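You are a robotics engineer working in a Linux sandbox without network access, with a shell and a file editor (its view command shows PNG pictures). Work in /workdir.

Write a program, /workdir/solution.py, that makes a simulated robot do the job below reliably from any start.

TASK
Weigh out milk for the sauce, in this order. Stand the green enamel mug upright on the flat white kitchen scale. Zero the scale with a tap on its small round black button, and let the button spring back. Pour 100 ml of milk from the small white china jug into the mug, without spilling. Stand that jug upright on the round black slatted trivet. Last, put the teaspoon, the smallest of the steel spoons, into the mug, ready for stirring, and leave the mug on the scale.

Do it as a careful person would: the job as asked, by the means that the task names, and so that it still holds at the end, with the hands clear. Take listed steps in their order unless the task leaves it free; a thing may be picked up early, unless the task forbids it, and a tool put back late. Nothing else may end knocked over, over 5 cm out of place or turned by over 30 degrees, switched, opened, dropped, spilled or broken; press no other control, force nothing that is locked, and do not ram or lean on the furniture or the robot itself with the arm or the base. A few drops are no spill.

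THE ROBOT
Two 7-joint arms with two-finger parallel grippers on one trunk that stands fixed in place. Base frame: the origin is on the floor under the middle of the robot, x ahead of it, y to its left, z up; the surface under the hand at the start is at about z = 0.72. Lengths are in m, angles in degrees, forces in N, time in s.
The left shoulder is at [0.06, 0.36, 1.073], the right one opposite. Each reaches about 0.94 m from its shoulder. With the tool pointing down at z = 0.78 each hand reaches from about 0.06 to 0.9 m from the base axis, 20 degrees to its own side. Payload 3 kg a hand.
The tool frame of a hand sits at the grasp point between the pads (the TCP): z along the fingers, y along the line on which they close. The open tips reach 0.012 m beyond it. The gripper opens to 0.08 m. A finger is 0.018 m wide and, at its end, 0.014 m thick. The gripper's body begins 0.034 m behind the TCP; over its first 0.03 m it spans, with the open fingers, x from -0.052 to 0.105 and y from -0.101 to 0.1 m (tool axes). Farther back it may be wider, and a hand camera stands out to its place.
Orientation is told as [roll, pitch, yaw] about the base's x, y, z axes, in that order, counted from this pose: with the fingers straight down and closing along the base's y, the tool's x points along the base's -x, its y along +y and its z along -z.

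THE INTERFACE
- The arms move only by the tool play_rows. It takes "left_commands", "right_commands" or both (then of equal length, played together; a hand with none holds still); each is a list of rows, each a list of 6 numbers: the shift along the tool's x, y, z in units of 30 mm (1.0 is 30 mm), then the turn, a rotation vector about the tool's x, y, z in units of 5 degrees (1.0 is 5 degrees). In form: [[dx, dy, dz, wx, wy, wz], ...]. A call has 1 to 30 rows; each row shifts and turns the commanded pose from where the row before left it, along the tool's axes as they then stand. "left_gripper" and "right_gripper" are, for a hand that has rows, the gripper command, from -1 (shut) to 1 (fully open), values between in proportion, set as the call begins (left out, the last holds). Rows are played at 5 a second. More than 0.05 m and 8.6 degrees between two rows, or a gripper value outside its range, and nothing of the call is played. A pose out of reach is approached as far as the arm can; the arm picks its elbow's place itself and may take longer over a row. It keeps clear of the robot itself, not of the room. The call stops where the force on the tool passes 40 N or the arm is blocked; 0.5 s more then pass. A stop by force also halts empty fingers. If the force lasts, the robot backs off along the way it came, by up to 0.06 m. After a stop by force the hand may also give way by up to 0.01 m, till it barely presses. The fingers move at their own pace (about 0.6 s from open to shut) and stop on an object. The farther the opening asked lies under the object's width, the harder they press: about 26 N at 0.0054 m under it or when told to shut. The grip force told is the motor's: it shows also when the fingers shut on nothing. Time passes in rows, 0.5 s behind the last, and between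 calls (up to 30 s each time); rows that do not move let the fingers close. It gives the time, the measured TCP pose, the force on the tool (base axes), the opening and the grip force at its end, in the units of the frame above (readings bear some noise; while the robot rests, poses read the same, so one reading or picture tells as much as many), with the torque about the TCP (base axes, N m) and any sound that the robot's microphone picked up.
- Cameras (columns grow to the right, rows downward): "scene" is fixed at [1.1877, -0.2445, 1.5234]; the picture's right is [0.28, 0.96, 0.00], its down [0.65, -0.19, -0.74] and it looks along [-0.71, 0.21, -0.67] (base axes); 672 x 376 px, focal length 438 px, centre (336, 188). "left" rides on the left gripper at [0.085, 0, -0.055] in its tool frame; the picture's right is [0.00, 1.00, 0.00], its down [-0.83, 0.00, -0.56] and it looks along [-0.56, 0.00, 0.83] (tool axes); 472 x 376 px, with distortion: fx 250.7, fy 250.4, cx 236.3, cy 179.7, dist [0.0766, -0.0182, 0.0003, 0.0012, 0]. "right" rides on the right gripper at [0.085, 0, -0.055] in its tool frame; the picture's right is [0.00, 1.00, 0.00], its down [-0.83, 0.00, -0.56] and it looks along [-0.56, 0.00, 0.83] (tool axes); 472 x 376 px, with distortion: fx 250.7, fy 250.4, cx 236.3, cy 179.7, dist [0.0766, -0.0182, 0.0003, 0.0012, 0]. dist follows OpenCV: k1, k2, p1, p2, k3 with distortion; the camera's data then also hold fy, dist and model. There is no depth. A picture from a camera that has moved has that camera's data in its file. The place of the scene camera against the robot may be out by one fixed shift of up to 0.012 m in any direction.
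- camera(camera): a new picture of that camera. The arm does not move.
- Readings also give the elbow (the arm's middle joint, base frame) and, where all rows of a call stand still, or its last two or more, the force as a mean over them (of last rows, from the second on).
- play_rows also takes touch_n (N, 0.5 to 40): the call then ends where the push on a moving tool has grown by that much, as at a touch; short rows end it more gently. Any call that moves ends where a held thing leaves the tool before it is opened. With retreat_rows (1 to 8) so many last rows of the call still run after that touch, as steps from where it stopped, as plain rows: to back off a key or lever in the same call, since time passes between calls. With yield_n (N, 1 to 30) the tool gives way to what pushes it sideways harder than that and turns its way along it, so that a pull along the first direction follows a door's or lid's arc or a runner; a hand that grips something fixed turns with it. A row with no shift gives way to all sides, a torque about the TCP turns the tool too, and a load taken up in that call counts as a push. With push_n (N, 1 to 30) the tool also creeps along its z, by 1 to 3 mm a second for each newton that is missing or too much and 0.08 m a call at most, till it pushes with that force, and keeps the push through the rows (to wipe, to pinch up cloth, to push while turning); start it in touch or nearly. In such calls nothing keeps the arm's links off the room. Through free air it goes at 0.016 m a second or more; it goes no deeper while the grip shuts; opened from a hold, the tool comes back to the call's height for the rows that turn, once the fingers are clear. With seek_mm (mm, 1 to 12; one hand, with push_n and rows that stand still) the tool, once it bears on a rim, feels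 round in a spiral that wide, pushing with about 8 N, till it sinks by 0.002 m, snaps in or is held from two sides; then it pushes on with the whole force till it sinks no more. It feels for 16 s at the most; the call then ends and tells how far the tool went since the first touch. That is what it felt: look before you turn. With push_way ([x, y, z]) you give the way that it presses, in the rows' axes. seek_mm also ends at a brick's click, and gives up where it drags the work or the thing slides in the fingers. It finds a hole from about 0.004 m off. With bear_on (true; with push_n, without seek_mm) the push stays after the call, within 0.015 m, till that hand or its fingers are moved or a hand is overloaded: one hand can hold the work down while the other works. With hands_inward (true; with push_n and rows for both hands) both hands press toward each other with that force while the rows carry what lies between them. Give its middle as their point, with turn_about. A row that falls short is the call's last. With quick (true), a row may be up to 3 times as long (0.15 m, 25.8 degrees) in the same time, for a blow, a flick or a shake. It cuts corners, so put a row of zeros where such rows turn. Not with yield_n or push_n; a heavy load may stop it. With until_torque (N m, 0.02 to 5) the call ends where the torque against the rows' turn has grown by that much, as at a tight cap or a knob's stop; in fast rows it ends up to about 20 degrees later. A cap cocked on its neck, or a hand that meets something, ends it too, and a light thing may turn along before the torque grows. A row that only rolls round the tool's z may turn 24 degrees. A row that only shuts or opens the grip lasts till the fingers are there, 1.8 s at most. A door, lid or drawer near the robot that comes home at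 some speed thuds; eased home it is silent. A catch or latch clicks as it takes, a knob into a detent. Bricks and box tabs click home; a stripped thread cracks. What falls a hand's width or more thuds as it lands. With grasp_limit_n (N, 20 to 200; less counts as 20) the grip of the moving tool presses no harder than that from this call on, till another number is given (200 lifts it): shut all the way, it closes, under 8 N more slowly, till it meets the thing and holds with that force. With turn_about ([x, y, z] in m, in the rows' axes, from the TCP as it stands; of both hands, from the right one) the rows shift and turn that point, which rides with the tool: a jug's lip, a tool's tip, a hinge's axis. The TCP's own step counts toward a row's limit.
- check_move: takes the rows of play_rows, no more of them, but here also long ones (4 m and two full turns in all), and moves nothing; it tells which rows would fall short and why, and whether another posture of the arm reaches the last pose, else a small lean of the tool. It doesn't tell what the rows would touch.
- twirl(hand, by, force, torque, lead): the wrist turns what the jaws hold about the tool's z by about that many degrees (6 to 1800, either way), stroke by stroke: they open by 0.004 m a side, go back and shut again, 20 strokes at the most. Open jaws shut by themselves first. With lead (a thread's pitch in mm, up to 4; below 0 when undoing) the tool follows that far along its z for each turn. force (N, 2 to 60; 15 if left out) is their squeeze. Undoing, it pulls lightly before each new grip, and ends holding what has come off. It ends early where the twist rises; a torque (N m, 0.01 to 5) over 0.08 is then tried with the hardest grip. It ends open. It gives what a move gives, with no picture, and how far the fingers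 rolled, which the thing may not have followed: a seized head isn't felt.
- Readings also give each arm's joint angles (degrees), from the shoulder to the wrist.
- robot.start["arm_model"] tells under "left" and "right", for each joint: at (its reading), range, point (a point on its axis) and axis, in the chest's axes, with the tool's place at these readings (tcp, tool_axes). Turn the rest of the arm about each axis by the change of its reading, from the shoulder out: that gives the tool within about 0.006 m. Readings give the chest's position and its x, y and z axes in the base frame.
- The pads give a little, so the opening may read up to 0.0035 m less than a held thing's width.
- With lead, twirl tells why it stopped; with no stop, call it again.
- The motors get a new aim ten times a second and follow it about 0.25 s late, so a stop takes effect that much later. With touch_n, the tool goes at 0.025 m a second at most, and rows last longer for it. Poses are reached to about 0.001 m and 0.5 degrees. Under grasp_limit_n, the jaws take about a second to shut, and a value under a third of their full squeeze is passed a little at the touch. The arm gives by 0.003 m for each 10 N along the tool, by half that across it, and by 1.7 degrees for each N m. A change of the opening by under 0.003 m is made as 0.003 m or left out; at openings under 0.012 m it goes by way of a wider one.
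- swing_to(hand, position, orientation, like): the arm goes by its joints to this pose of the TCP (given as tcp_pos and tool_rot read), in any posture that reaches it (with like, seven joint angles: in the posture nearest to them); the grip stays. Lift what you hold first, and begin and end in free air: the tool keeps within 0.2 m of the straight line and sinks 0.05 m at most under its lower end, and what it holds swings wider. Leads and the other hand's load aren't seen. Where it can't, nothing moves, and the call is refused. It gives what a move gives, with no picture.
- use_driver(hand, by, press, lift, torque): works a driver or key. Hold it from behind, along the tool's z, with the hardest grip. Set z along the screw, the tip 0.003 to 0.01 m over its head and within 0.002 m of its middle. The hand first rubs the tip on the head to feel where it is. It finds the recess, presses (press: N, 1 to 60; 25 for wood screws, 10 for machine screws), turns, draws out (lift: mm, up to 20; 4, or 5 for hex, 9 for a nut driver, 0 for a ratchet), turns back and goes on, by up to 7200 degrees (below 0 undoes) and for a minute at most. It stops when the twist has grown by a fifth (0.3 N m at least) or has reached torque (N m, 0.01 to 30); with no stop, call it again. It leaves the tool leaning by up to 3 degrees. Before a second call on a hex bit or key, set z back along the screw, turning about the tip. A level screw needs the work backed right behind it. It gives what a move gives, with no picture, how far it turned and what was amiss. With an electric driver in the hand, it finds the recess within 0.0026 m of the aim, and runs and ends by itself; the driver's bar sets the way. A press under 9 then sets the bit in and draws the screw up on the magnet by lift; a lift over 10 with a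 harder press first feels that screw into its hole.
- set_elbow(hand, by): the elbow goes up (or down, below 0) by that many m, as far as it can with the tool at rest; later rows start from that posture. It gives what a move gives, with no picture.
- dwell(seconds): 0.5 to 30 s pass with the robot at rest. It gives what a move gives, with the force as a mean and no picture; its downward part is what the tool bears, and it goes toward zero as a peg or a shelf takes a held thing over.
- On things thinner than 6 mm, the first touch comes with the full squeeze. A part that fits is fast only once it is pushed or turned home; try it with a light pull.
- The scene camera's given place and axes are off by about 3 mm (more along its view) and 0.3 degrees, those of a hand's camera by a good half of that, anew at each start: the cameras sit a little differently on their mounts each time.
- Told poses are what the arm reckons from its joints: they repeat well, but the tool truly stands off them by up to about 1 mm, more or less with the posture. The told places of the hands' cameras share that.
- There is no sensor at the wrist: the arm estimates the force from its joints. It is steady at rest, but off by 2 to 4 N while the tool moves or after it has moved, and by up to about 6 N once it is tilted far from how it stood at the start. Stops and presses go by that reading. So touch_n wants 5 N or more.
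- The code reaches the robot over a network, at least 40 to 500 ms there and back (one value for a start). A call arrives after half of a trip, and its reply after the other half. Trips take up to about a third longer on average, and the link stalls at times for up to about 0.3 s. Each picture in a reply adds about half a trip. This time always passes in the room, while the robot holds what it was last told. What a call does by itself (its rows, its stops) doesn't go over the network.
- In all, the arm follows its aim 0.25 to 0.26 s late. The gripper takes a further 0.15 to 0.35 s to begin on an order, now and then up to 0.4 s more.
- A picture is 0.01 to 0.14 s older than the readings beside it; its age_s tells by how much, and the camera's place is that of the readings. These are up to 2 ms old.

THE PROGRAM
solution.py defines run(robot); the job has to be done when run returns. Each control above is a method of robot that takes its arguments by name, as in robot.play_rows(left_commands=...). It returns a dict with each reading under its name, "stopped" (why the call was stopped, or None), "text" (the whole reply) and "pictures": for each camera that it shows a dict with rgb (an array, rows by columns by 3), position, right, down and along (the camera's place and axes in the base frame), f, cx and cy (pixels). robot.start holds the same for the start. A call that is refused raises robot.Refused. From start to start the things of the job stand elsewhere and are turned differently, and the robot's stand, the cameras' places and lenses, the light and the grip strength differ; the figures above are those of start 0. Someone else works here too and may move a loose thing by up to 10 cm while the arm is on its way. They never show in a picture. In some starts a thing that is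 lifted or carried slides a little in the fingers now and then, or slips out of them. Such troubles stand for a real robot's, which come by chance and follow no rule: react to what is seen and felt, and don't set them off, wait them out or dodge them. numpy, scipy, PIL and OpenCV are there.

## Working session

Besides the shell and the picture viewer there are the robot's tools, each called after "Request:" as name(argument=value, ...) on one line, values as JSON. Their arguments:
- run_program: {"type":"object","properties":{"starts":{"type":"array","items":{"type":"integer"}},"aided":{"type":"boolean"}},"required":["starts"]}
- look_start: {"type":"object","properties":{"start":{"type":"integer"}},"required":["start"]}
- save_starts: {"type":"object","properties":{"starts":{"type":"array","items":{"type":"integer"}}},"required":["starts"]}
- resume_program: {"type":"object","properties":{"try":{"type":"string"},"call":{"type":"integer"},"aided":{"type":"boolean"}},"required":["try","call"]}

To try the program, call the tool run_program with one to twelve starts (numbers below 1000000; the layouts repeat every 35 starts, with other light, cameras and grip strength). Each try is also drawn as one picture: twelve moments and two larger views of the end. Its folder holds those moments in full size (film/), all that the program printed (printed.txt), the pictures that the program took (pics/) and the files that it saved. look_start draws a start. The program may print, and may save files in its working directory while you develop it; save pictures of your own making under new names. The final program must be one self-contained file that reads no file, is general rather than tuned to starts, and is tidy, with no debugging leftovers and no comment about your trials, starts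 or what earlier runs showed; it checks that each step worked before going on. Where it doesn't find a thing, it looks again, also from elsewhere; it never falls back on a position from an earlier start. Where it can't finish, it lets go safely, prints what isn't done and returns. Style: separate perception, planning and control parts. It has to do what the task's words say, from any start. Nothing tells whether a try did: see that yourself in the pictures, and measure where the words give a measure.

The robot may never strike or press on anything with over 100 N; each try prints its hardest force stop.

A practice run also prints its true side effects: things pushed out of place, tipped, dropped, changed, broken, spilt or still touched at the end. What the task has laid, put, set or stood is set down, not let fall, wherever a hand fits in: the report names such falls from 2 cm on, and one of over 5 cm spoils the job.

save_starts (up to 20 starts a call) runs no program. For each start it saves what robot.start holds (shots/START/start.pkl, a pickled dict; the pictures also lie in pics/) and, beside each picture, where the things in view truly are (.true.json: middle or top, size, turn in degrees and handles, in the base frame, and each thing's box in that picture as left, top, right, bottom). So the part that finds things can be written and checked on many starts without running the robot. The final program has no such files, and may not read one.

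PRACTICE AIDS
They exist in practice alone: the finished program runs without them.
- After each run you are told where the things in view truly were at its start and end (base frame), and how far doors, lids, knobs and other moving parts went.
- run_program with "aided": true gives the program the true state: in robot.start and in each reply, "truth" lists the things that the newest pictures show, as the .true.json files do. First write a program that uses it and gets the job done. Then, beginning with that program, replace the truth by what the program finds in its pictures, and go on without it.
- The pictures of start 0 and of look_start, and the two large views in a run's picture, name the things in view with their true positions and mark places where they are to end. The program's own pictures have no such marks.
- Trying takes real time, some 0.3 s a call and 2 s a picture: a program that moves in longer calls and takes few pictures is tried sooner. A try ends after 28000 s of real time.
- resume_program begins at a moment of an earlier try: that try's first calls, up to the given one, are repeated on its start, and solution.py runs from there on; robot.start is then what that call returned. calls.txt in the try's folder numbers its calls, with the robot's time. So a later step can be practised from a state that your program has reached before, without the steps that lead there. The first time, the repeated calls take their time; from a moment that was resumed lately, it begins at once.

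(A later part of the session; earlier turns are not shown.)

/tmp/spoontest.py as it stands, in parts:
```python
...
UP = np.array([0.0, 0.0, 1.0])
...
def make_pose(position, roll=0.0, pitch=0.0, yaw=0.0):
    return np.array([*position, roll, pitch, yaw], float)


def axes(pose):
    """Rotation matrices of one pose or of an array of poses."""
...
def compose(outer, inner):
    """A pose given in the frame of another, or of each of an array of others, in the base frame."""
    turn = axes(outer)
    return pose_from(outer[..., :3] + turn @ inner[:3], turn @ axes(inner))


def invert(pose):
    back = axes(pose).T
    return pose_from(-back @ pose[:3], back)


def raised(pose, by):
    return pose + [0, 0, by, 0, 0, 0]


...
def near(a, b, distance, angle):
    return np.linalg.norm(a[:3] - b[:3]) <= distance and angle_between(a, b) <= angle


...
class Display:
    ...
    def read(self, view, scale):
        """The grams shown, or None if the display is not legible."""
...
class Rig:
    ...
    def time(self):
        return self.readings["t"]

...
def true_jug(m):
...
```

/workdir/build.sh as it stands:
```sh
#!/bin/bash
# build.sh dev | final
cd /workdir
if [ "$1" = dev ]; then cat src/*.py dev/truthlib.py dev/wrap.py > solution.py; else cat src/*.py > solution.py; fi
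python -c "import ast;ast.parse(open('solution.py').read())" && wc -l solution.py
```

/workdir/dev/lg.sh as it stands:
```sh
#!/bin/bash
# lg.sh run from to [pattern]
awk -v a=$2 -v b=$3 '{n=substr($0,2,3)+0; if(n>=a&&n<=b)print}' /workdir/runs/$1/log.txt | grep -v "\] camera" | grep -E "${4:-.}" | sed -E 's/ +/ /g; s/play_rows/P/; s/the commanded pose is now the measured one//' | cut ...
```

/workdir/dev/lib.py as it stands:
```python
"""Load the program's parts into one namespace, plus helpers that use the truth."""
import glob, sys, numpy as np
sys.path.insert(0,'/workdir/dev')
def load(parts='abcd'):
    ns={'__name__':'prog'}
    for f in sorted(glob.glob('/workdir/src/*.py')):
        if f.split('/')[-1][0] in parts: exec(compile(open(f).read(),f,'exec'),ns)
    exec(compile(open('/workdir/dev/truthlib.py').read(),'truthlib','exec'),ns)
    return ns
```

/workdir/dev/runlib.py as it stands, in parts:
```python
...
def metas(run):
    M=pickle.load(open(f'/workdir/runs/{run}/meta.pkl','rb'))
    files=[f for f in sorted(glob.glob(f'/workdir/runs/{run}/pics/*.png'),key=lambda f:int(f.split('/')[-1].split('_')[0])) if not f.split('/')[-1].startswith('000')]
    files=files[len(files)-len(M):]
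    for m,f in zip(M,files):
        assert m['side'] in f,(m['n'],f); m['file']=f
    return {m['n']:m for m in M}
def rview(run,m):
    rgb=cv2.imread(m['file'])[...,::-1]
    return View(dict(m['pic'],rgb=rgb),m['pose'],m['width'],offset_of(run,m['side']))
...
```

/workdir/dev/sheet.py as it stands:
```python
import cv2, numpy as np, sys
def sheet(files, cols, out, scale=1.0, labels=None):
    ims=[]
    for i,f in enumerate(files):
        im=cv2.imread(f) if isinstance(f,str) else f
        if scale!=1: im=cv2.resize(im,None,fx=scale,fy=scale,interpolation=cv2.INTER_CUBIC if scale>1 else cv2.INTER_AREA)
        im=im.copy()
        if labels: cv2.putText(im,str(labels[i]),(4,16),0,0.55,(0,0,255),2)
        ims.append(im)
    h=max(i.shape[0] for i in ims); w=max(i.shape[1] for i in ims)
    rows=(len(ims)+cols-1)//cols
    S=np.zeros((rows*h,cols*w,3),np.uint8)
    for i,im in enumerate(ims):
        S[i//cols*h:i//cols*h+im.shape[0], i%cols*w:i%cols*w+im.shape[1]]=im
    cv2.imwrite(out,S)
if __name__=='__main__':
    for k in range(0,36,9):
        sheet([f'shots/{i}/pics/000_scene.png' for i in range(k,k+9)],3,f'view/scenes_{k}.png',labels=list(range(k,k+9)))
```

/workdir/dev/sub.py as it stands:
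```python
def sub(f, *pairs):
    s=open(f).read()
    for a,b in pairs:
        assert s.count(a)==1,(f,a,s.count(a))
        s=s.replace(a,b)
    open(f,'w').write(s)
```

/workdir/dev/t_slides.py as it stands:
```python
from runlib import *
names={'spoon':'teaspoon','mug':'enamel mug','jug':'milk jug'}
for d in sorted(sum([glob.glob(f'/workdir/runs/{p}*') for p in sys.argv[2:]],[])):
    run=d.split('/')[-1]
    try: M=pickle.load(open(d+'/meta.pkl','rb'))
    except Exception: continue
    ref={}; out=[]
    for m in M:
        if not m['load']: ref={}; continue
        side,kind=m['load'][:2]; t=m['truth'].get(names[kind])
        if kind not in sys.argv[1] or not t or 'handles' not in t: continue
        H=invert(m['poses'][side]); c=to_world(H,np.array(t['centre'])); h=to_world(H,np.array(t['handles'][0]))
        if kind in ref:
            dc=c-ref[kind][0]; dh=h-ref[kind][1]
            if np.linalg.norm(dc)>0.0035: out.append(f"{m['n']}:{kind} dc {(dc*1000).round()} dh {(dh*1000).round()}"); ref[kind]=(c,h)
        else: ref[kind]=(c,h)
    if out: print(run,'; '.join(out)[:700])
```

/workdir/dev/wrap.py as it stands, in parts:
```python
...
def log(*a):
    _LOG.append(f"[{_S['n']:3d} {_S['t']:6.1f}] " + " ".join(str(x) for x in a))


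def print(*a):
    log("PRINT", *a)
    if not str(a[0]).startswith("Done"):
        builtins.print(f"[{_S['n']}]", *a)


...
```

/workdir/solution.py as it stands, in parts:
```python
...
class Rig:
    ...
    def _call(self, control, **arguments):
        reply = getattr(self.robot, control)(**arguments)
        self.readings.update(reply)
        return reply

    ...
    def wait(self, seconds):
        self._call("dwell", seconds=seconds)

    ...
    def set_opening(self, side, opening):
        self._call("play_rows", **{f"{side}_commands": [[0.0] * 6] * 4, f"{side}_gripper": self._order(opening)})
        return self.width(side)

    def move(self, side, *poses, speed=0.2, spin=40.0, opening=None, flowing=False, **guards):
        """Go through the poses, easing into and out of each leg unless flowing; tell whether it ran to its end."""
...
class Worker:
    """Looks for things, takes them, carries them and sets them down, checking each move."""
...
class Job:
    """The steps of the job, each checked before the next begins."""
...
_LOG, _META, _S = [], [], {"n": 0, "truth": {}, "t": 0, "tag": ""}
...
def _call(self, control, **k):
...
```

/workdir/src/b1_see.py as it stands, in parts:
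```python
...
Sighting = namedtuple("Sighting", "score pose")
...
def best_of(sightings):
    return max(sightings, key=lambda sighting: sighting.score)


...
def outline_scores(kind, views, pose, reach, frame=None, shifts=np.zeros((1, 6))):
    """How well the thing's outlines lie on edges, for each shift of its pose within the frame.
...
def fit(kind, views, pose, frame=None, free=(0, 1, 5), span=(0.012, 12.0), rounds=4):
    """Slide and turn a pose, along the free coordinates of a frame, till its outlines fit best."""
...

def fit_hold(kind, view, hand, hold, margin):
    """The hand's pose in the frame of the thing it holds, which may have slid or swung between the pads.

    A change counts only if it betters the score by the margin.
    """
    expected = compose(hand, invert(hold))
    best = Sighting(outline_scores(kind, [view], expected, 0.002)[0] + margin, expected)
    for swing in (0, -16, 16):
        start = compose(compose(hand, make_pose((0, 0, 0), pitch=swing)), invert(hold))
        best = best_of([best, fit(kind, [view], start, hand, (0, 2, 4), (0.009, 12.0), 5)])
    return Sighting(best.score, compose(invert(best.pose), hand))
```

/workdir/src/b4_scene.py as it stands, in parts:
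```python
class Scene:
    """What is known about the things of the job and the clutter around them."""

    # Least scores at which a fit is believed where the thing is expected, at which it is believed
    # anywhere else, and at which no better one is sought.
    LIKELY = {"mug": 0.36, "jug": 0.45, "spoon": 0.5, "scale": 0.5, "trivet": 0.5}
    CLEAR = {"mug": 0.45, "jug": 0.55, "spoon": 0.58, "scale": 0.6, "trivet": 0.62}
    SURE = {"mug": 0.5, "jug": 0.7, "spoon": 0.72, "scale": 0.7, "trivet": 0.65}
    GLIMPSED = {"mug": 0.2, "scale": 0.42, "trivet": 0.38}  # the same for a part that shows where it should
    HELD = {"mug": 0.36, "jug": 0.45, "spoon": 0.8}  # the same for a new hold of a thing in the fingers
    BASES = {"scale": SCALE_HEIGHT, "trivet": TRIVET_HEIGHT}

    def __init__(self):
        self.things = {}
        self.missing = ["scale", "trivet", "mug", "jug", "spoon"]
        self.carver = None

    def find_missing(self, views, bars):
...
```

```bash
cd /workdir && P="SEE|PLAN|PRINT|HOLD|INPLACE|STOP|short"; echo 88; W=170 dev/lg.sh 024_start88 160 172 "$P"; echo 101; W=170 dev/lg.sh 024_start101 168 178 "$P"; echo 98; W=170 dev/lg.sh 024_start98 46 60 "$P"; echo 94; W=170 dev/lg.sh 024_start94 62 92 "$P"; echo 99; W=170 dev/lg.sh 024_start99 12 46 "$P"; echo 89;  W=170 dev/lg.sh 024_start89 180 190 "$P"
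```

```text
88
[160 330.5] SEE scale 0.68 [ 0.6796 0.1438 0.72 0. -0. -0.3571] err [ 4.6 -1.2 0. ] [ 0. 0. -0.4] tilt 0
[160 330.5] SEE mug 0.71 [ 0.6872 0.1429 0.738 0. -0. 116.3087] err [-0.6 -0.1 0. ] [ 0. 0. -2.7] tilt 0
[162 361.2] PLAN left 4.2 of 36 [-0.004 0. 0.016 0. 30. 0. ] [-36. -10. 28. 138. -12. 76. -29.]
[164 363.5] SEE spoon 0.86 [ 0.3859 0.4423 0.72 0. -0. -25.7307] err [0.9 0.3 0. ] [0. 0. 0.3] tilt 0
[166 366.4] SEE spoon 0.27 [ 0.2429 0.3639 0.72 0. -0. 57.6103] err [-147.1 -21.1 1. ] [ 0. 0. 82.6] tilt 5
[166 366.4] PRINT Trying again: the spoon is not in view.
[168 373.0] PLAN left 0.0 of 6 [-21. -9. 7. 137. 1. 76. -1.]
[170 374.9] SEE spoon 0.88 [ 0.3903 0.3861 0.72 0. -0. -25.2873] err [0.3 1.1 1. ] [ 0. 0. -0.3] tilt 5
[172 381.1] PLAN left 0.9 of 12 [-19. 1. 44. 134. -18. 31. 44.]
101
[169 295.6] PLAN left 4.4 of 35 [-0.004 0. 0.016 0. 30. 0. ] [ 83. 32. -102. 134. 17. 83. -36.]
[171 297.5] SEE spoon 0.81 [ 0.3191 0.4457 0.72 0. -0. 1.0615] err [ 1.1 -0.3 0. ] [0. 0. 0.1] tilt 0
[173 299.6] SEE spoon 0.42 [ 0.2897 0.4579 0.72 0. -0. 174.0348] err [-112.3 3.9 0. ] [ 0. 0. 172.] tilt 0
[173 299.6] PRINT Trying again: the spoon is not in view.
[176 310.6] PLAN left 0.4 of 3 [-93. -29. 71. 136. 23. 81. -22.]
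[178 312.4] SEE spoon 0.79 [ 0.4028 0.4546 0.72 0. -0. 1.2344] err [0.8 0.6 0. ] [ 0. 0. -0.8] tilt 0
98
[ 46 110.6] PLAN left 1.0 of 12 [ -2. -8. 29. 144. -10. 29. 39.]
[ 48 112.3] SEE scale 0.66 [ 0.6288 0.1451 0.72 0. -0. -0.0153] err [3.8 0.1 0. ] [ 0. 0. -0.] tilt 0
[ 48 112.3] SEE mug 0.73 [ 0.6332 0.1444 0.738 0. -0. 112.9408] err [-2.8 0.7 0. ] [ 0. 0. -3.1] tilt 0
[ 51 122.4] PLAN right 2.2 of 78 [ 11. 39. 51. 86. -48. 86. 7.]
[ 53 124.2] SEE scale 0.93 [ 0.6252 0.1461 0.72 0. -0. 0.1806] err [0.2 1.1 0. ] [0. 0. 0.2] tilt 0
[ 53 124.2] INPLACE mug False [0.26 0.57 0.21] err [23.4 15.9 0. ] [ 0. 0. -2.1] tilt 0
[ 53 124.2] SEE mug 0.33 [ 0.6069 0.129 0.738 0. -0. -9.9769] err [-2.9 0.5 0. ] [ 0. 0. -125.] tilt 0
[ 53 124.2] PRINT Trying again: the mug is not in view.
[ 56 137.8] PLAN left 0.0 of 12 [-12. 40. 46. 81. -23. 95. 14.]
[ 58 139.0] SEE mug 0.59 [ 0.6087 0.1296 0.738 0. -0. 115.0411] err [-1.1 1.1 0. ] [0. 0. 0.] tilt 0
[ 60 150.2] PLAN left 2.5 of 68 [ -0.02 -0.034 0.064 0. 0. 150. ] [-16. 24. 42. 104. -19. 59. -61.]
94
[ 63 146.5] SEE scale 0.68 [ 0.629 0.1946 0.72 0. -0. -0.1532] err [ 4. -0.4 0. ] [ 0. 0. -0.2] tilt 0
[ 63 146.5] SEE mug 0.74 [ 0.6342 0.1929 0.738 0. -0. 121.0019] err [-2.7 0.1 0. ] [ 0. 0. -3.] tilt 0
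[ 67 159.4] PLAN right 2.8 of 16 [0. 0. 0.086 0. 0. 0. ] [-57. 43. 109. 142. -46. 64. -41.]
[ 69 161.1] SEE jug 0.94 [ 0.3535 -0.039 0.72 0. -0. 123.4444] err [ 0.3 -0.5 0. ] [ 0. 0. -0.6] tilt 0
[ 71 163.3] SEE jug 0.94 [ 0.3537 -0.0385 0.72 0. -0. 123.4821] err [0.5 0. 0. ] [ 0. 0. -0.5] tilt 0
[ 74 168.2] HOLD jug 0.88 [-0. 0. 0.0865 0. 0. -0. ] err [ 0.8 -0. -0.7] [ 0. 0.1 -0.4] tilt 0
[ 76 170.6] HOLD jug 0.65 [-0.0028 0. 0.0995 -0. -0.8233 -0. ] err [ 1. -0.7 4.5] [-0.1 0.8 0.7] tilt 0
[ 76 170.6] PRINT Trying again: the jug has to be taken anew.
[ 78 172.7] HOLD jug 0.88 [-0.0032 0. 0.1047 0. -0.4971 -0. ] err [0.5 0.5 0.3] [-0.1 0.5 0.7] tilt 0
[ 80 174.2] HOLD jug 1.03 [-0.0032 0. 0.1047 0. -0.4971 -0. ] err [ 0.8 0.2 -0.4] [-0.1 0.5 0.7] tilt 0
[ 82 175.5] HOLD jug 1.05 [-0.0032 0. 0.1047 0. -0.4971 -0. ] err [ 0.5 -0.1 -0.8] [0.2 1.1 0.3] tilt 1
[ 84 176.8] HOLD jug 1.01 [-0.0032 0. 0.1047 0. -0.4971 -0. ] err [ 0.5 0.1 -0.6] [0.2 1.1 0.2] tilt 1
[ 86 181.6] P right 16 {'touch_n': 6} -> [0.3421, -0.0424, 0.8243, 0.2, -0.3, 123.2] w 0.0619 g 19.8 F [0.2, -1.0, -3.3] q [-32, 38, 70, 146, -65, 40, -31] STOP stopped i
[ 86 181.6] move short [ 0.0003 0.0002 0.0086 0.2 0.1971 -0.2821]
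[ 89 186.2] SEE jug 0.93 [ 0.3401 -0.0414 0.72 0. -0. 122.6861] err [ 0.7 -0.1 0. ] [ 0. 0. -0.3] tilt 0
99
[ 12 17.5] SEE scale 0.93 [ 0.627 0.195 0.72 0. -0. -0.1056] notruth
[ 12 17.5] SEE trivet 0.76 [ 0.3633 -0.2368 0.72 0. -0. 0. ] err [ 1.3 -0.8 0. ] [0. 0. 0.] tilt 0
[ 12 17.5] SEE mug 0.08 [ 0.7222 -0.5734 0.72 0. -0. 26.7723] err [ 269.5 -909.4 0. ] [ 0. 0. 115.8] tilt 0
[ 12 17.5] SEE jug 0.81 [ 0.4022 -0.0519 0.72 0. -0. -55.686 ] err [ 1.1 -0.5 0. ] [ 0. 0. -0.7] tilt 0
[ 12 17.5] SEE spoon 0.66 [ 0.2846 0.441 0.72 0. -0. 22.5781] err [ 0.6 -1. 0. ] [ 0. 0. -0.4] tilt 0
[ 18 59.0] SEE mug 0.08 [ 0.7252 -0.5675 0.72 0. -0. -45.4469] err [ 272.5 -903.5 0. ] [ 0. 0. 43.6] tilt 0
[ 24 83.6] SEE mug 0.58 [ 0.4533 0.3348 0.72 0. -0. -88.9748] err [ 0.6 -1.2 0. ] [0. 0. 0.] tilt 0
[ 25 109.9] PLAN left 2.9 of 25 [ 0.02 0.034 0.064 0. 0. 150. ] [ 14. -15. -8. 146. -3. 49. 69.]
[ 27 111.6] SEE mug 0.63 [ 0.4533 0.3338 0.72 0. -0. -89.3464] err [ 0.6 -2.2 0. ] [ 0. 0. -0.3] tilt 0
[ 29 114.2] SEE mug 0.58 [ 0.4552 0.3943 0.72 0. -0. 120.311 ] err [ 0.5 -3.7 0. ] [ 0. 0. -150.7] tilt 0
[ 29 114.2] PRINT Trying again: the mug is not where it was.
[ 31 128.9] PLAN left 2.1 of 71 [-0.039 0. 0.064 0. 0. 90. ] [ -15. -18. 15. 149. 6. 49. -155.]
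[ 33 130.6] SEE mug 0.51 [ 0.4562 0.3962 0.72 0. -0. 120.664 ] err [ 1.5 -1.8 0. ] [ 0. 0. -150.3] tilt 0
[ 35 133.3] SEE mug 0.58 [ 0.4571 0.3964 0.72 0. -0. 159.7479] err [ 2.4 -1.6 0. ] [ 0. 0. -111.3] tilt 0
[ 35 133.3] PRINT Trying again: the mug is not where it was.
[ 37 143.7] PLAN left 2.4 of 69 [ 0.02 -0.034 0.064 0. 0. 210. ] [-15. -21. 4. 152. 2. 49. -3.]
[ 39 145.4] SEE mug 0.68 [ 0.4549 0.3977 0.72 0. -0. -87.4802] err [ 0.1 -0.3 0. ] [0. 0. 1.5] tilt 0
[ 39 145.4] PRINT Trying again: the mug is not where it was.
[ 41 152.4] PLAN left 3.2 of 22 [ 0.02 0.034 0.064 0. 0. 150. ] [ 5. -15. -7. 146. -3. 49. 62.]
[ 43 154.1] SEE mug 0.63 [ 0.4555 0.3962 0.72 0. -0. -89.4069] err [ 0.8 -1.8 0. ] [ 0. 0. -0.4] tilt 0
[ 45 156.7] SEE mug 0.6 [ 0.4556 0.3953 0.72 0. -0. -89.3634] err [ 0.9 -2.7 0. ] [ 0. 0. -0.4] tilt 0
89
[180 328.0] HOLD jug 0.29 [-0.0046 -0. 0.0785 0. -9.2161 0. ] err [21.8 -4.8 25.9] [ 0. 16.2 -2.1] tilt 7
[181 328.0] INPLACE trivet True [0.93 0.64 0.59] err [-0.5 1.1 0. ] [0. 0. 0.] tilt 0
[182 330.5] P right 5 {'touch_n': 8} -> [0.5356, -0.3526, 0.8469, 0.0, 0.0, 179.9] w 0.0616 g 35.5 F [0.3, -0.2, -4.1] q [-32, 15, 31, 142, -17, 27, -167] STOP stopped in
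[182 330.5] move short [-0.0009 -0.0017 0.0104 0. -0. -0.1 ]
[183 332.0] P right 22 {'touch_n': 6} -> [0.5359, -0.3524, 0.8469, 0.0, 0.0, 179.9] w 0.0616 g 35.7 F [0.1, 0.9, -3.9] q [-32, 15, 31, 142, -17, 27, -167] STOP stopped in
[183 332.0] move short [-0.0006 -0.0015 0.0314 0. -0. -0.1 ]
[186 336.9] SEE jug 0.83 [ 0.5235 -0.3415 0.738 0. -0. -177.5294] err [-1. -0.9 0. ] [0. 0. 0.5] tilt 0
[186 336.9] PRINT Trying again: the jug is not where it was.
[186 336.9] PRINT Done: stand the jug on the trivet
[189 346.0] PLAN left 0.9 of 12 [-19. 9. 33. 125. 7. 32. -36.]
```

```bash
cd /workdir && W=200 dev/lg.sh 024_start89 150 186 "HOLD|STOP|READ|PRINT|P right"; cd dev; python runlib.py 3 024_start89:170h,172h,174h,176h,178h,180h 2>&1 | tail -3
```

```text
[150 261.8] HOLD jug 0.67 [-0. -0. 0.0865 -0. -0. 0. ] err [-0.5 -0.2 1. ] [ 0.3 -0.1 0.3] tilt 22
[152 264.4] HOLD jug 0.63 [-0. -0. 0.0865 -0. -0. 0. ] err [-0.5 0.6 1. ] [-0.2 -0.1 0.5] tilt 0
[154 270.5] PRINT Done: pour 100 ml of milk
[157 287.6] HOLD jug 0.94 [-0. -0. 0.0865 -0. -0. 0. ] err [-0.2 -0. 1.5] [-0.1 0.1 0.2] tilt 0
[159 289.0] HOLD jug 0.92 [-0. -0. 0.0865 -0. -0. 0. ] err [-0.3 0.5 0.7] [-0.1 0.1 0.1] tilt 0
[161 293.9] P left 16 {'touch_n': 6} -> [0.4201, -0.0001, 0.807, -0.1, 0.1, -179.8] w 0.0612 g 36.1 F [1.3, 0.7, -3.6] q [-8, 35, 49, 131, -50, 35, -100] STOP stopped in row 11 (left hand): the force 
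[174 318.1] HOLD jug 0.84 [-0.0005 -0. 0.0875 -0. -0.127 0. ] err [-2.2 -0.3 -0.5] [ 0.2 0. -0.4] tilt 0
[176 320.2] HOLD jug 0.96 [-0.0005 -0. 0.0875 -0. -0.127 0. ] err [-1.4 -1.1 -0.5] [ 0.2 0. -0.4] tilt 0
[178 326.6] HOLD jug 0.33 [-0.0043 -0. 0.078 0. -9.6804 0. ] err [23.1 -5.5 26.8] [ 0. 16.7 -2.1] tilt 7
[180 328.0] HOLD jug 0.29 [-0.0046 -0. 0.0785 0. -9.2161 0. ] err [21.8 -4.8 25.9] [ 0. 16.2 -2.1] tilt 7
[182 330.5] P right 5 {'touch_n': 8} -> [0.5356, -0.3526, 0.8469, 0.0, 0.0, 179.9] w 0.0616 g 35.5 F [0.3, -0.2, -4.1] q [-32, 15, 31, 142, -17, 27, -167] STOP stopped in row 4 (right hand): the force
[183 332.0] P right 22 {'touch_n': 6} -> [0.5359, -0.3524, 0.8469, 0.0, 0.0, 179.9] w 0.0616 g 35.7 F [0.1, 0.9, -3.9] q [-32, 15, 31, 142, -17, 27, -167] STOP stopped in row 4 (right hand): the force
[186 336.9] PRINT Trying again: the jug is not where it was.
[186 336.9] PRINT Done: stand the jug on the trivet
    kinds=n.lstrip('0123456789'); n=int(n[:len(n)-len(kinds)]); m=M[n]; v=rview(run,m); th=[]
                                                                  ~^^^
KeyError: 170
```

```bash
cd /workdir/dev; python runlib.py 3 024_start89:176h,178h,178,180h,186j,181; python t_slides.py jug,mug 024; python - <<'E'
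from runlib import *
M=metas('024_start89')
for n in (176,178,180,186):
    m=M[n]; t=m['truth']['milk jug']; print(n,t, m['poses']['right'])
    print('  true hold', compose(invert(true_jug(t)),m['poses']['right']) if 'true_jug' in globals() else '')
E
```

```text
024_start89 178:jug dc [  9.  -5. -20.] dh [  9.  -5. -22.]
024_start94 27:mug dc [ 2.  2. -2.] dh [ 4.  5. -2.]
176 {'name': 'milk jug', 'centre': [0.437, -0.001, 0.789], 'size': [0.115, 0.075, 0.1], 'yaw': 0.0, 'tilt': 0, 'foot_top_z': [0.739, 0.84], 'handles': [[0.491, -0.001, 0.803]]} [  0.4186  -0.0018   0.826    0.2     -0.1    179.6   ]
  true hold [ 0.0009  0.0008  0.087   0.2    -0.1    -0.4   ]
178 {'name': 'milk jug', 'centre': [0.544, -0.346, 0.799], 'size': [0.115, 0.075, 0.1], 'yaw': 2.0, 'tilt': 7, 'foot_top_z': [0.744, 0.855], 'handles': [[0.598, -0.346, 0.811]]} [  0.5348  -0.3523   0.8559   0.       0.     179.9   ]
  true hold [-0.0012  0.006   0.1053 -0.2578  6.9953 -2.1158]
180 {'name': 'milk jug', 'centre': [0.545, -0.347, 0.793], 'size': [0.115, 0.075, 0.1], 'yaw': 2.0, 'tilt': 7, 'foot_top_z': [0.737, 0.849], 'handles': [[0.598, -0.346, 0.805]]} [  0.5353  -0.3526   0.8496   0.       0.     179.9   ]
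  true hold [-0.0008  0.0053  0.105  -0.2578  6.9953 -2.1158]
186 {'name': 'milk jug', 'centre': [0.542, -0.34, 0.788], 'size': [0.115, 0.075, 0.1], 'yaw': 2.0, 'tilt': 0, 'foot_top_z': [0.738, 0.838], 'handles': [[0.595, -0.338, 0.802]]} [  0.5353  -0.3521   0.9467   0.       0.     179.9   ]
  true hold [-0.0104  0.0119  0.2087  0.     -0.     -2.1   ]
```

View /workdir/view/a.png

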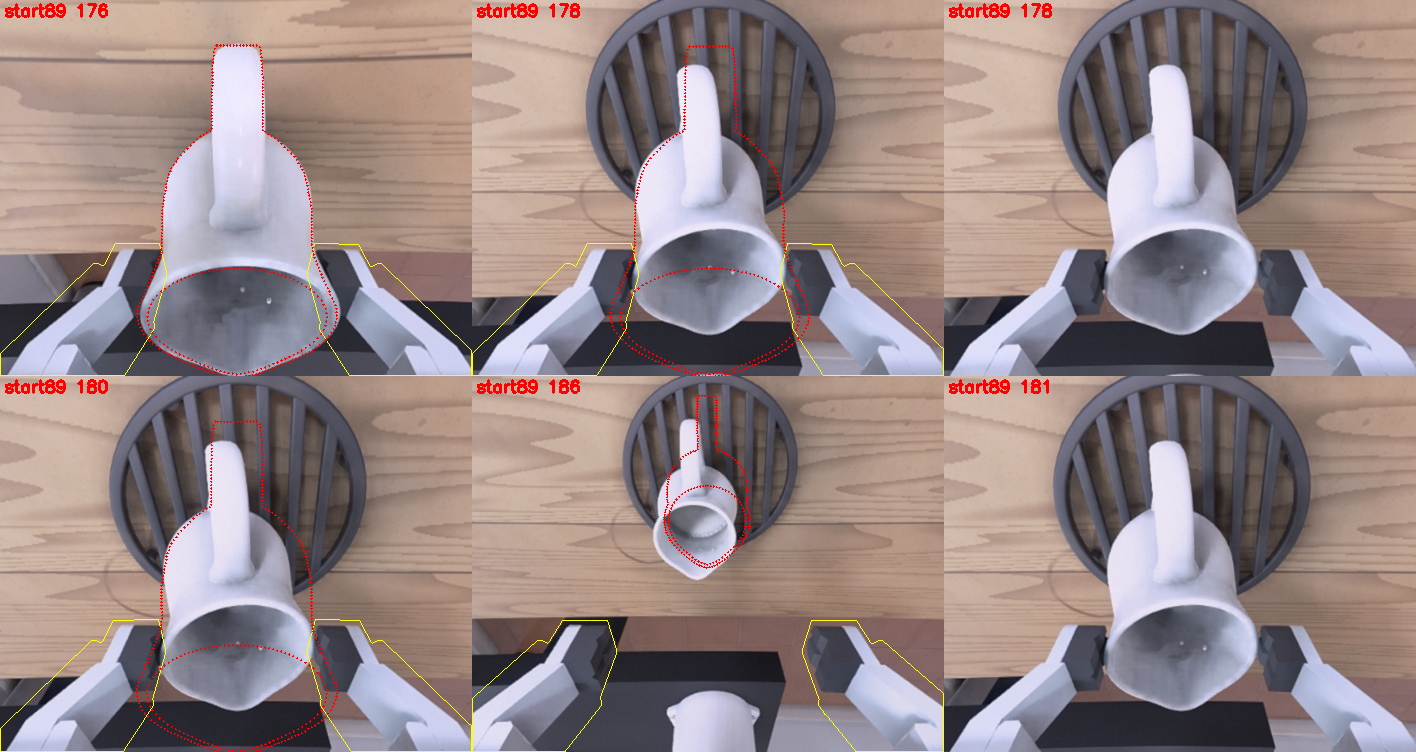

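```bash
cd /workdir/dev; for k in jug mug spoon; do grep -h "HOLD $k" ../runs/01[4-7]_*/log.txt ../runs/024_*/log.txt | sed -E 's/.*HOLD [a-z]+ ([-0-9.]+).*/\1/' | sort -n | awk -v k=$k '{a[NR]=$1} END{print k,NR,a[1],a[2],a[3],a[4],a[5],a[int(NR*0.02)],a[int(NR*0.05)],a[int(NR*0.25)],a[int(NR*0.5)]}'; done; grep -E "HOLD jug 0\.[0-5]" ../runs/01[4-7]_*/log.txt ../runs/024_*/log.txt | sed -E 's/ +/ /g; s/..\/runs\///' | sort -k6,6n | awk 'NR<=14' | cut -c1-170; python t_slides.py jug,mug 01 | cut -c1-260
```

```text
jug 1058 0.29 0.3 0.3 0.33 0.4 0.56 0.62 0.73 0.81
mug 209 0.37 0.39 0.41 0.41 0.42 0.41 0.44 0.52 0.58
spoon 250 0.07 0.09 0.1 0.12 0.12 0.12 0.18 0.44 0.6
014_start37/log.txt:[101 227.6] HOLD jug 0.3 [ 0. -0. 0.0865 -0. 0. 0. ] err [ 4.2 1.5 17.6] [0.3 5. 5.1] tilt 5
014_start37/log.txt:[165 331.4] HOLD jug 0.56 [-0.0022 -0. 0.0868 -0. -0.1226 0. ] err [-0.3 -0.1 -0.1] [ 0. 1. -0.5] tilt 30
014_start37/log.txt:[217 369.1] HOLD jug 0.57 [-0.0022 -0. 0.0868 -0. -0.1226 0. ] err [-0.5 -1.5 -0.1] [ 0.3 0.4 -0.5] tilt 22
014_start55/log.txt:[103 231.0] HOLD jug 0.54 [ 0.0015 -0. 0.0844 -0. 1.6189 0. ] err [-2.6 -0.2 1.2] [-0.1 -1.9 0.4] tilt 31
017_start74/log.txt:[145 258.2] HOLD jug 0.58 [ 0. -0. 0.0865 -0. 0. 0. ] err [-1.3 -0.5 0.1] [ 0. -0.1 -0.1] tilt 0
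017_start79/log.txt:[144 230.1] HOLD jug 0.58 [-0.0006 -0. 0.0869 -0. -0.8177 0. ] err [-0. 0.1 0.1] [-0.2 0.9 -0.1] tilt 0
017_start84/log.txt:[143 265.8] HOLD jug 0.52 [-0.0001 -0. 0.087 -0. -0.9758 0. ] err [-0.3 -1. 0.7] [-0.2 1. 0.1] tilt 0
017_start86/log.txt:[144 244.3] HOLD jug 0.53 [-0.0023 -0. 0.0868 -0. -0.3725 0. ] err [-0.2 -0. -2.1] [ 0.2 2.3 -1. ] tilt 1
024_start102/log.txt:[151 260.4] HOLD jug 0.56 [-0. -0. 0.0865 -0. -0. 0. ] err [-0.3 -0.2 -0.3] [-0.1 0.9 0.1] tilt 1
024_start89/log.txt:[101 222.4] HOLD jug 0.54 [-0. -0. 0.0865 -0. -0. 0. ] err [-0.8 0.6 0.6] [ 0.1 -0.3 0.6] tilt 31
024_start89/log.txt:[104 224.7] HOLD jug 0.56 [-0. -0. 0.0865 -0. -0. 0. ] err [-1.2 -0.1 0.9] [ 0.2 -0.1 -0.3] tilt 34
024_start89/log.txt:[178 326.6] HOLD jug 0.33 [-0.0043 -0. 0.078 0. -9.6804 0. ] err [23.1 -5.5 26.8] [ 0. 16.7 -2.1] tilt 7
024_start89/log.txt:[180 328.0] HOLD jug 0.29 [-0.0046 -0. 0.0785 0. -9.2161 0. ] err [21.8 -4.8 25.9] [ 0. 16.2 -2.1] tilt 7
014_start37/log.txt:[ 99 226.2] HOLD jug 0.3 [ 0. -0. 0.0865 -0. 0. 0. ] err [ 3. 2.3 18.1] [-0.2 4. 5.1] tilt 4Traceback (most recent call last):
  File "/workdir/dev/t_slides.py", line 12, in <module>
    H=invert(m['poses'][side]); c=to_world(H,np.array(t['centre'])); h=to_world(H,np.array(t['handles'][0]))
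             ~^^^^^^^^^
KeyError: 'poses'
```

```bash
cd /workdir && python - <<'E'
import sys; sys.path.insert(0,'dev')
from sub import sub
sub('src/b1_see.py',
('''    for swing in (0, -16, 16):
        start = compose(compose(hand, make_pose((0, 0, 0), pitch=swing)), invert(hold))
        best = best_of([best, fit(kind, [view], start, hand, (0, 2, 4), (0.009, 12.0), 5)])
    return''','''    along_pads, across_pads = (0, 2, 4), (1, 3, 5)
    for swing in (0, -16, 16):
        start = compose(compose(hand, make_pose((0, 0, 0), pitch=swing)), invert(hold))
        best = best_of([best, fit(kind, [view], start, hand, along_pads, (0.009, 12.0), 5)])
    if kind == "jug" and best.score < 0.6:
        sagged = Sighting(0, compose(raised(hand, 0) - np.r_[0.016 * axes(hand)[:, 2], 0, 0, 0], invert(hold)))
        for free in (across_pads, along_pads) * 2:
            sagged = fit(kind, [view], sagged.pose, hand, free, (0.006, 9.0))
        best = best_of([best, sagged])
    return'''))
E
cd dev; cat > t_hold2.py <<'E'
from runlib import *
import time
def one(run,n,M):
    m=M[n]; side,kind,grip,hold,looks,_=m['load']; v=rview(run,m); t0=time.time()
    s=fit_hold(kind,v,m['pose'],looks,0.15)
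    t=m['truth'].get('milk jug'); tr=compose(invert(true_jug(t)),m['pose']) if t and 'handles' in t else None
    return s,tr,looks,time.time()-t0
for run,n in (('024_start89',178),('024_start89',180),('024_start94',76),('014_start37',99),('014_start37',101)):
    M=metas(run)
    try: s,tr,looks,dt=one(run,n,M); print(run,n,round(s.score,2),s.pose,tr,round(dt,2))
    except Exception as e: print(run,n,repr(e))
bad=0;k=0
for d in sorted(glob.glob('/workdir/runs/024_*')+glob.glob('/workdir/runs/017_*')):
    run=d.split('/')[-1]; M=metas(run); L=open(d+'/log.txt').read()
    for n,sc in re.findall(r'\[ *(\d+) +[\d.]+\] +HOLD jug ([\d.]+)',L):
        n=int(n)
        if float(sc)<0.62 and M[n]['load']:
            s,tr,looks,dt=one(run,n,M); k+=1
            if not near(s.pose,looks,0.001,1): print(run,n,sc,round(s.score,2),s.pose,tr)
print(k)
E
python t_hold2.py
```

```text
024_start89 178 0.81 [-0.0075 -0.0014  0.107   6.3714  1.6046 -1.8262] [-0.0012  0.006   0.1053 -0.2578  6.9953 -2.1158] 0.47
024_start89 180 0.82 [-0.0077 -0.0018  0.1075  6.7973  1.7751 -1.8279] [-0.0008  0.0053  0.105  -0.2578  6.9953 -2.1158] 0.45
024_start94 76 0.64 [-0.0027  0.      0.0995  0.     -0.9802 -0.    ] [-0.0025 -0.0003  0.1041 -0.1    -0.      0.7   ] 0.23
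014_start37 99 0.87 [ 0.0021  0.0002  0.1057 -4.0883  1.9328  4.5449] [ 0.0053 -0.0029  0.1044  0.1562  3.9841  5.1124] 0.45
014_start37 101 0.87 [ 0.0021  0.0001  0.1053 -3.7957  1.871   4.4212] [ 0.0057 -0.0033  0.104   0.7456  4.9802  5.1194] 0.46
024_start88 90 0.52 0.48 [ 0.0044  0.0036  0.0883  6.5002 12.4895  7.6564] [ 0.0008  0.0003  0.0861 -0.05    0.7     0.086 ]
024_start89 178 0.33 0.81 [-0.0075 -0.0014  0.107   6.3714  1.6046 -1.8262] [-0.0012  0.006   0.1053 -0.2578  6.9953 -2.1158]
024_start89 180 0.29 0.82 [-0.0077 -0.0018  0.1075  6.7973  1.7751 -1.8279] [-0.0008  0.0053  0.105  -0.2578  6.9953 -2.1158]
35
```

```bash
cd /workdir; W=200 dev/lg.sh 024_start88 78 100 "HOLD|STOP|READ|PRINT"; cd dev; python runlib.py 3 024_start88:90h,90 024_start89:101h,104h 017_start84:143h 017_start86:144h
```

```text
[ 79 204.7] READ 0
[ 81 209.0] HOLD jug 0.69 [-0. 0. 0.0865 0. -0. -0. ] err [ 0.6 -0.6 0. ] [0.1 0.8 0. ] tilt 21
[ 82 209.0] READ 0
[ 84 212.3] HOLD jug 0.73 [-0. -0. 0.0865 0. 0. 0. ] err [ 0.9 -1.3 -0.3] [0.1 0.5 0.1] tilt 24
[ 85 212.3] READ 0
[ 87 215.6] HOLD jug 0.72 [-0. -0. 0.0865 0. 0. 0. ] err [ 1. -1. 0.7] [-0. 0.6 0.1] tilt 27
[ 88 215.6] READ 0
[ 90 218.9] HOLD jug 0.52 [-0. -0. 0.0865 0. -0. 0. ] err [ 0.5 -0.1 -0.2] [-0. 0.7 0.1] tilt 30
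[ 91 218.9] READ 0
[ 93 222.4] HOLD jug 0.58 [-0. -0. 0.0865 0. -0. 0. ] err [-0.2 -1.1 -0.2] [ 0.3 -0.1 0.2] tilt 34
[ 94 222.4] READ 0
[ 96 225.7] HOLD jug 0.62 [-0. -0. 0.0865 0. -0. 0. ] err [ 1. -1.4 0.9] [0.1 0.7 0.2] tilt 36
[ 97 225.7] READ 0
[ 99 229.1] HOLD jug 0.66 [-0. -0. 0.0865 0. -0. 0. ] err [ 0.4 -1.1 1.2] [-0. 0.7 0.1] tilt 39
[100 229.1] READ 0
```

View /workdir/view/a.png

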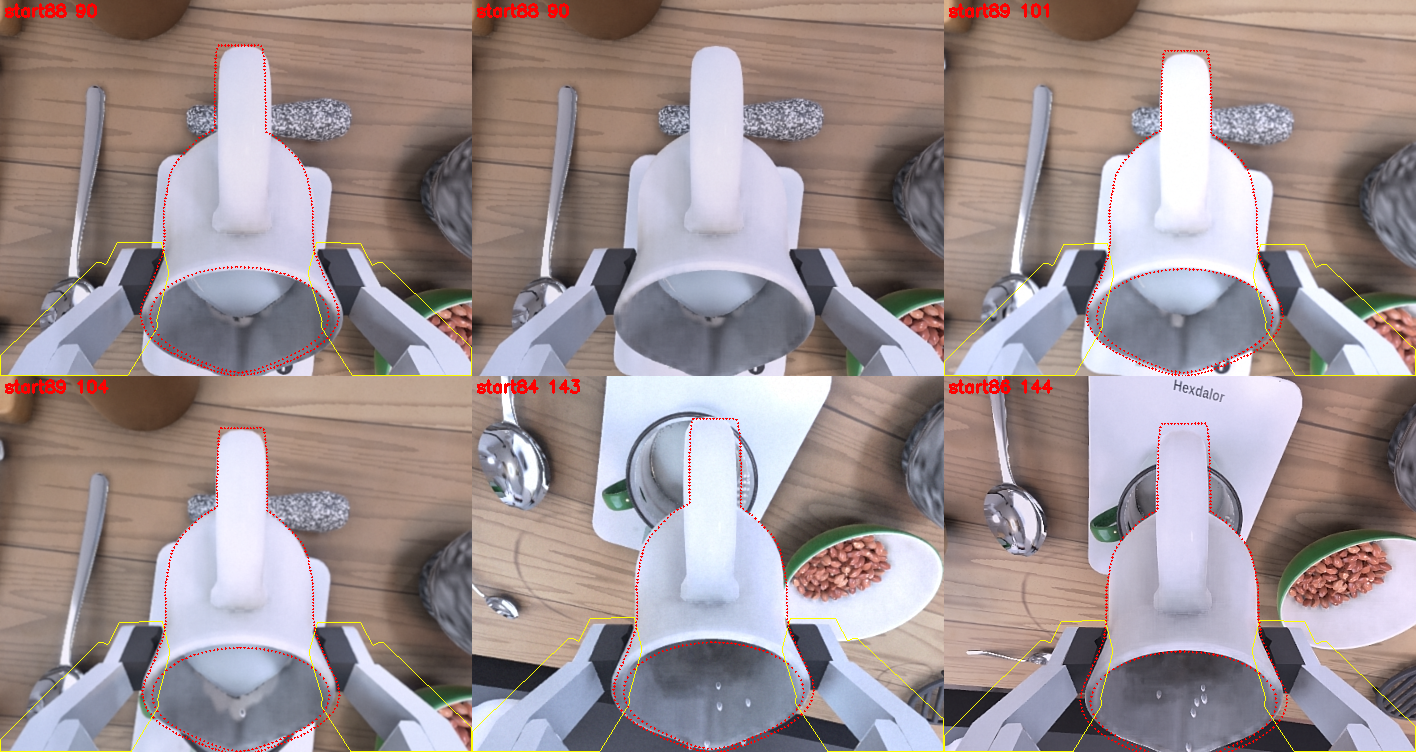

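```bash
cd /workdir && python - <<'E'
import re
f='src/b1_see.py'; s=open(f).read()
i=s.index('def fit_hold(')
s=s[:i]+'''def fit_hold(kind, view, hand, hold, margin):
    """The hand's pose in the frame of the thing it holds, which may have slid or swung between the pads.

    A change counts only if it betters the score by the margin. The jug may also have sagged till
    it hangs by its rim, which lets it swing any way.
    """
    def shifted(sag=0.0, swing=0.0):
        return compose(compose(hand, make_pose(-sag * UP, pitch=swing)), invert(hold))

    along_pads, across_pads = (0, 2, 4), (1, 3, 5)
    best = best_of([Sighting(outline_scores(kind, [view], shifted(), 0.002)[0] + margin, shifted())]
                   + [fit(kind, [view], shifted(swing=swing), hand, along_pads, (0.009, 12.0), 5) for swing in (0, -16, 16)])
    if kind == "jug" and best.score < 0.7:
        sagged = Sighting(0.0, shifted(sag=0.016))
        for free in (across_pads, along_pads) * 2:
            sagged = fit(kind, [view], sagged.pose, hand, free, (0.006, 9.0))
        best = sagged if sagged.score > best.score + 0.1 else best
    return Sighting(best.score, compose(invert(best.pose), hand))
'''
open(f,'w').write(s)
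import sys; sys.path.insert(0,'dev')
from sub import sub
sub('src/b4_scene.py',('HELD = {"mug": 0.36, "jug": 0.45,','HELD = {"mug": 0.36, "jug": 0.38,'))
E
cd dev; sed -i 's/float(sc)<0.62/float(sc)<0.72/' t_hold2.py; python t_hold2.py
```

```text
024_start89 178 0.81 [-0.0075 -0.0014  0.107   6.3714  1.6046 -1.8262] [-0.0012  0.006   0.1053 -0.2578  6.9953 -2.1158] 0.5
024_start89 180 0.82 [-0.0077 -0.0018  0.1075  6.7973  1.7751 -1.8279] [-0.0008  0.0053  0.105  -0.2578  6.9953 -2.1158] 0.47
024_start94 76 0.89 [-0.003   0.0006  0.1045 -0.7491 -0.4344  0.8451] [-0.0025 -0.0003  0.1041 -0.1    -0.      0.7   ] 0.48
014_start37 99 0.87 [ 0.0021  0.0002  0.1057 -4.0883  1.9328  4.5449] [ 0.0053 -0.0029  0.1044  0.1562  3.9841  5.1124] 0.47
014_start37 101 0.87 [ 0.0021  0.0001  0.1053 -3.7957  1.871   4.4212] [ 0.0057 -0.0033  0.104   0.7456  4.9802  5.1194] 0.46
017_start86 84 0.69 0.65 [-0.0021 -0.      0.0834 -0.     -5.5761  0.    ] [ 0.0003 -0.0007  0.0859  0.1749 -0.3999 -0.186 ]
017_start86 93 0.64 0.61 [-0.0009  0.      0.0835 -0.      0.5958  0.    ] [ 0.0005 -0.0014  0.0858  0.5665 -0.3953 -0.9468]
024_start100 98 0.67 0.64 [ 0.0016 -0.      0.0845 -0.      1.781   0.    ] [ 0.0008 -0.0001  0.0876 -0.1195 -0.0996 -0.2399]
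024_start101 105 0.68 0.66 [-0.0014 -0.      0.0835 -0.      0.6271  0.    ] [-0.0004 -0.0006  0.0867  0.241   0.0011 -0.3657]
024_start89 178 0.33 0.81 [-0.0075 -0.0014  0.107   6.3714  1.6046 -1.8262] [-0.0012  0.006   0.1053 -0.2578  6.9953 -2.1158]
024_start89 180 0.29 0.82 [-0.0077 -0.0018  0.1075  6.7973  1.7751 -1.8279] [-0.0008  0.0053  0.105  -0.2578  6.9953 -2.1158]
024_start94 76 0.65 0.89 [-0.003   0.0006  0.1045 -0.7491 -0.4344  0.8451] [-0.0025 -0.0003  0.1041 -0.1    -0.      0.7   ]
154
```

```bash
cd /workdir && cat > dev/x_drop.py <<'E'


# ---- test of the recovery: let the spoon go on the last part of its way
Job.ENOUGH = -10
_initx = Job.__init__
def _initx2(self, robot):
    _initx(self, robot)
    for k in ("zero the scale", "stand the jug on the trivet", "see that all is in place"):
        del self.steps[k]
    _S["drops"] = 0
    _S["rng"] = np.random.default_rng(int(abs(robot.start["left_tcp_pos"][0] * 1e4) + robot.start["pictures"]["left"]["f"] * 100))
Job.__init__ = _initx2
Job.ATTEMPTS = 7
_ml = Worker.move_load
def _move_load(self, *poses, **k):
    if self.load.kind == "spoon" and len(poses) > 5 and _S["drops"] < 3 and abs(compose(poses[-1], invert(self.load.hold))[4]) > 40:
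        _S["drops"] += 1
        n = int(_S["rng"].choice([6, 7, 8, 9, 10]))
        self.rig.move(self.load.side, *poses[:n], speed=0.08, spin=35, flowing=True)
        self.rig.set_opening(self.load.side, 0.016); self.rig.wait(1.0); self.rig.set_opening(self.load.side, 0)
        r = self.rig._call("camera", camera=self.load.side)
        print("drop at", n, compose(poses[n - 1], invert(self.load.hold)).round(3), [(t["centre"], t["yaw"], t["tilt"]) for t in r["truth"] if t["name"] == "teaspoon"])
        poses = poses[n - 1:]
    return _ml(self, *poses, **k)
Worker.move_load = _move_load
Worker.STATIONS = Worker.STATIONS[:3]
E
./build.sh dev; cat dev/x_drop.py >> solution.py
```

```text
2041 solution.py
```

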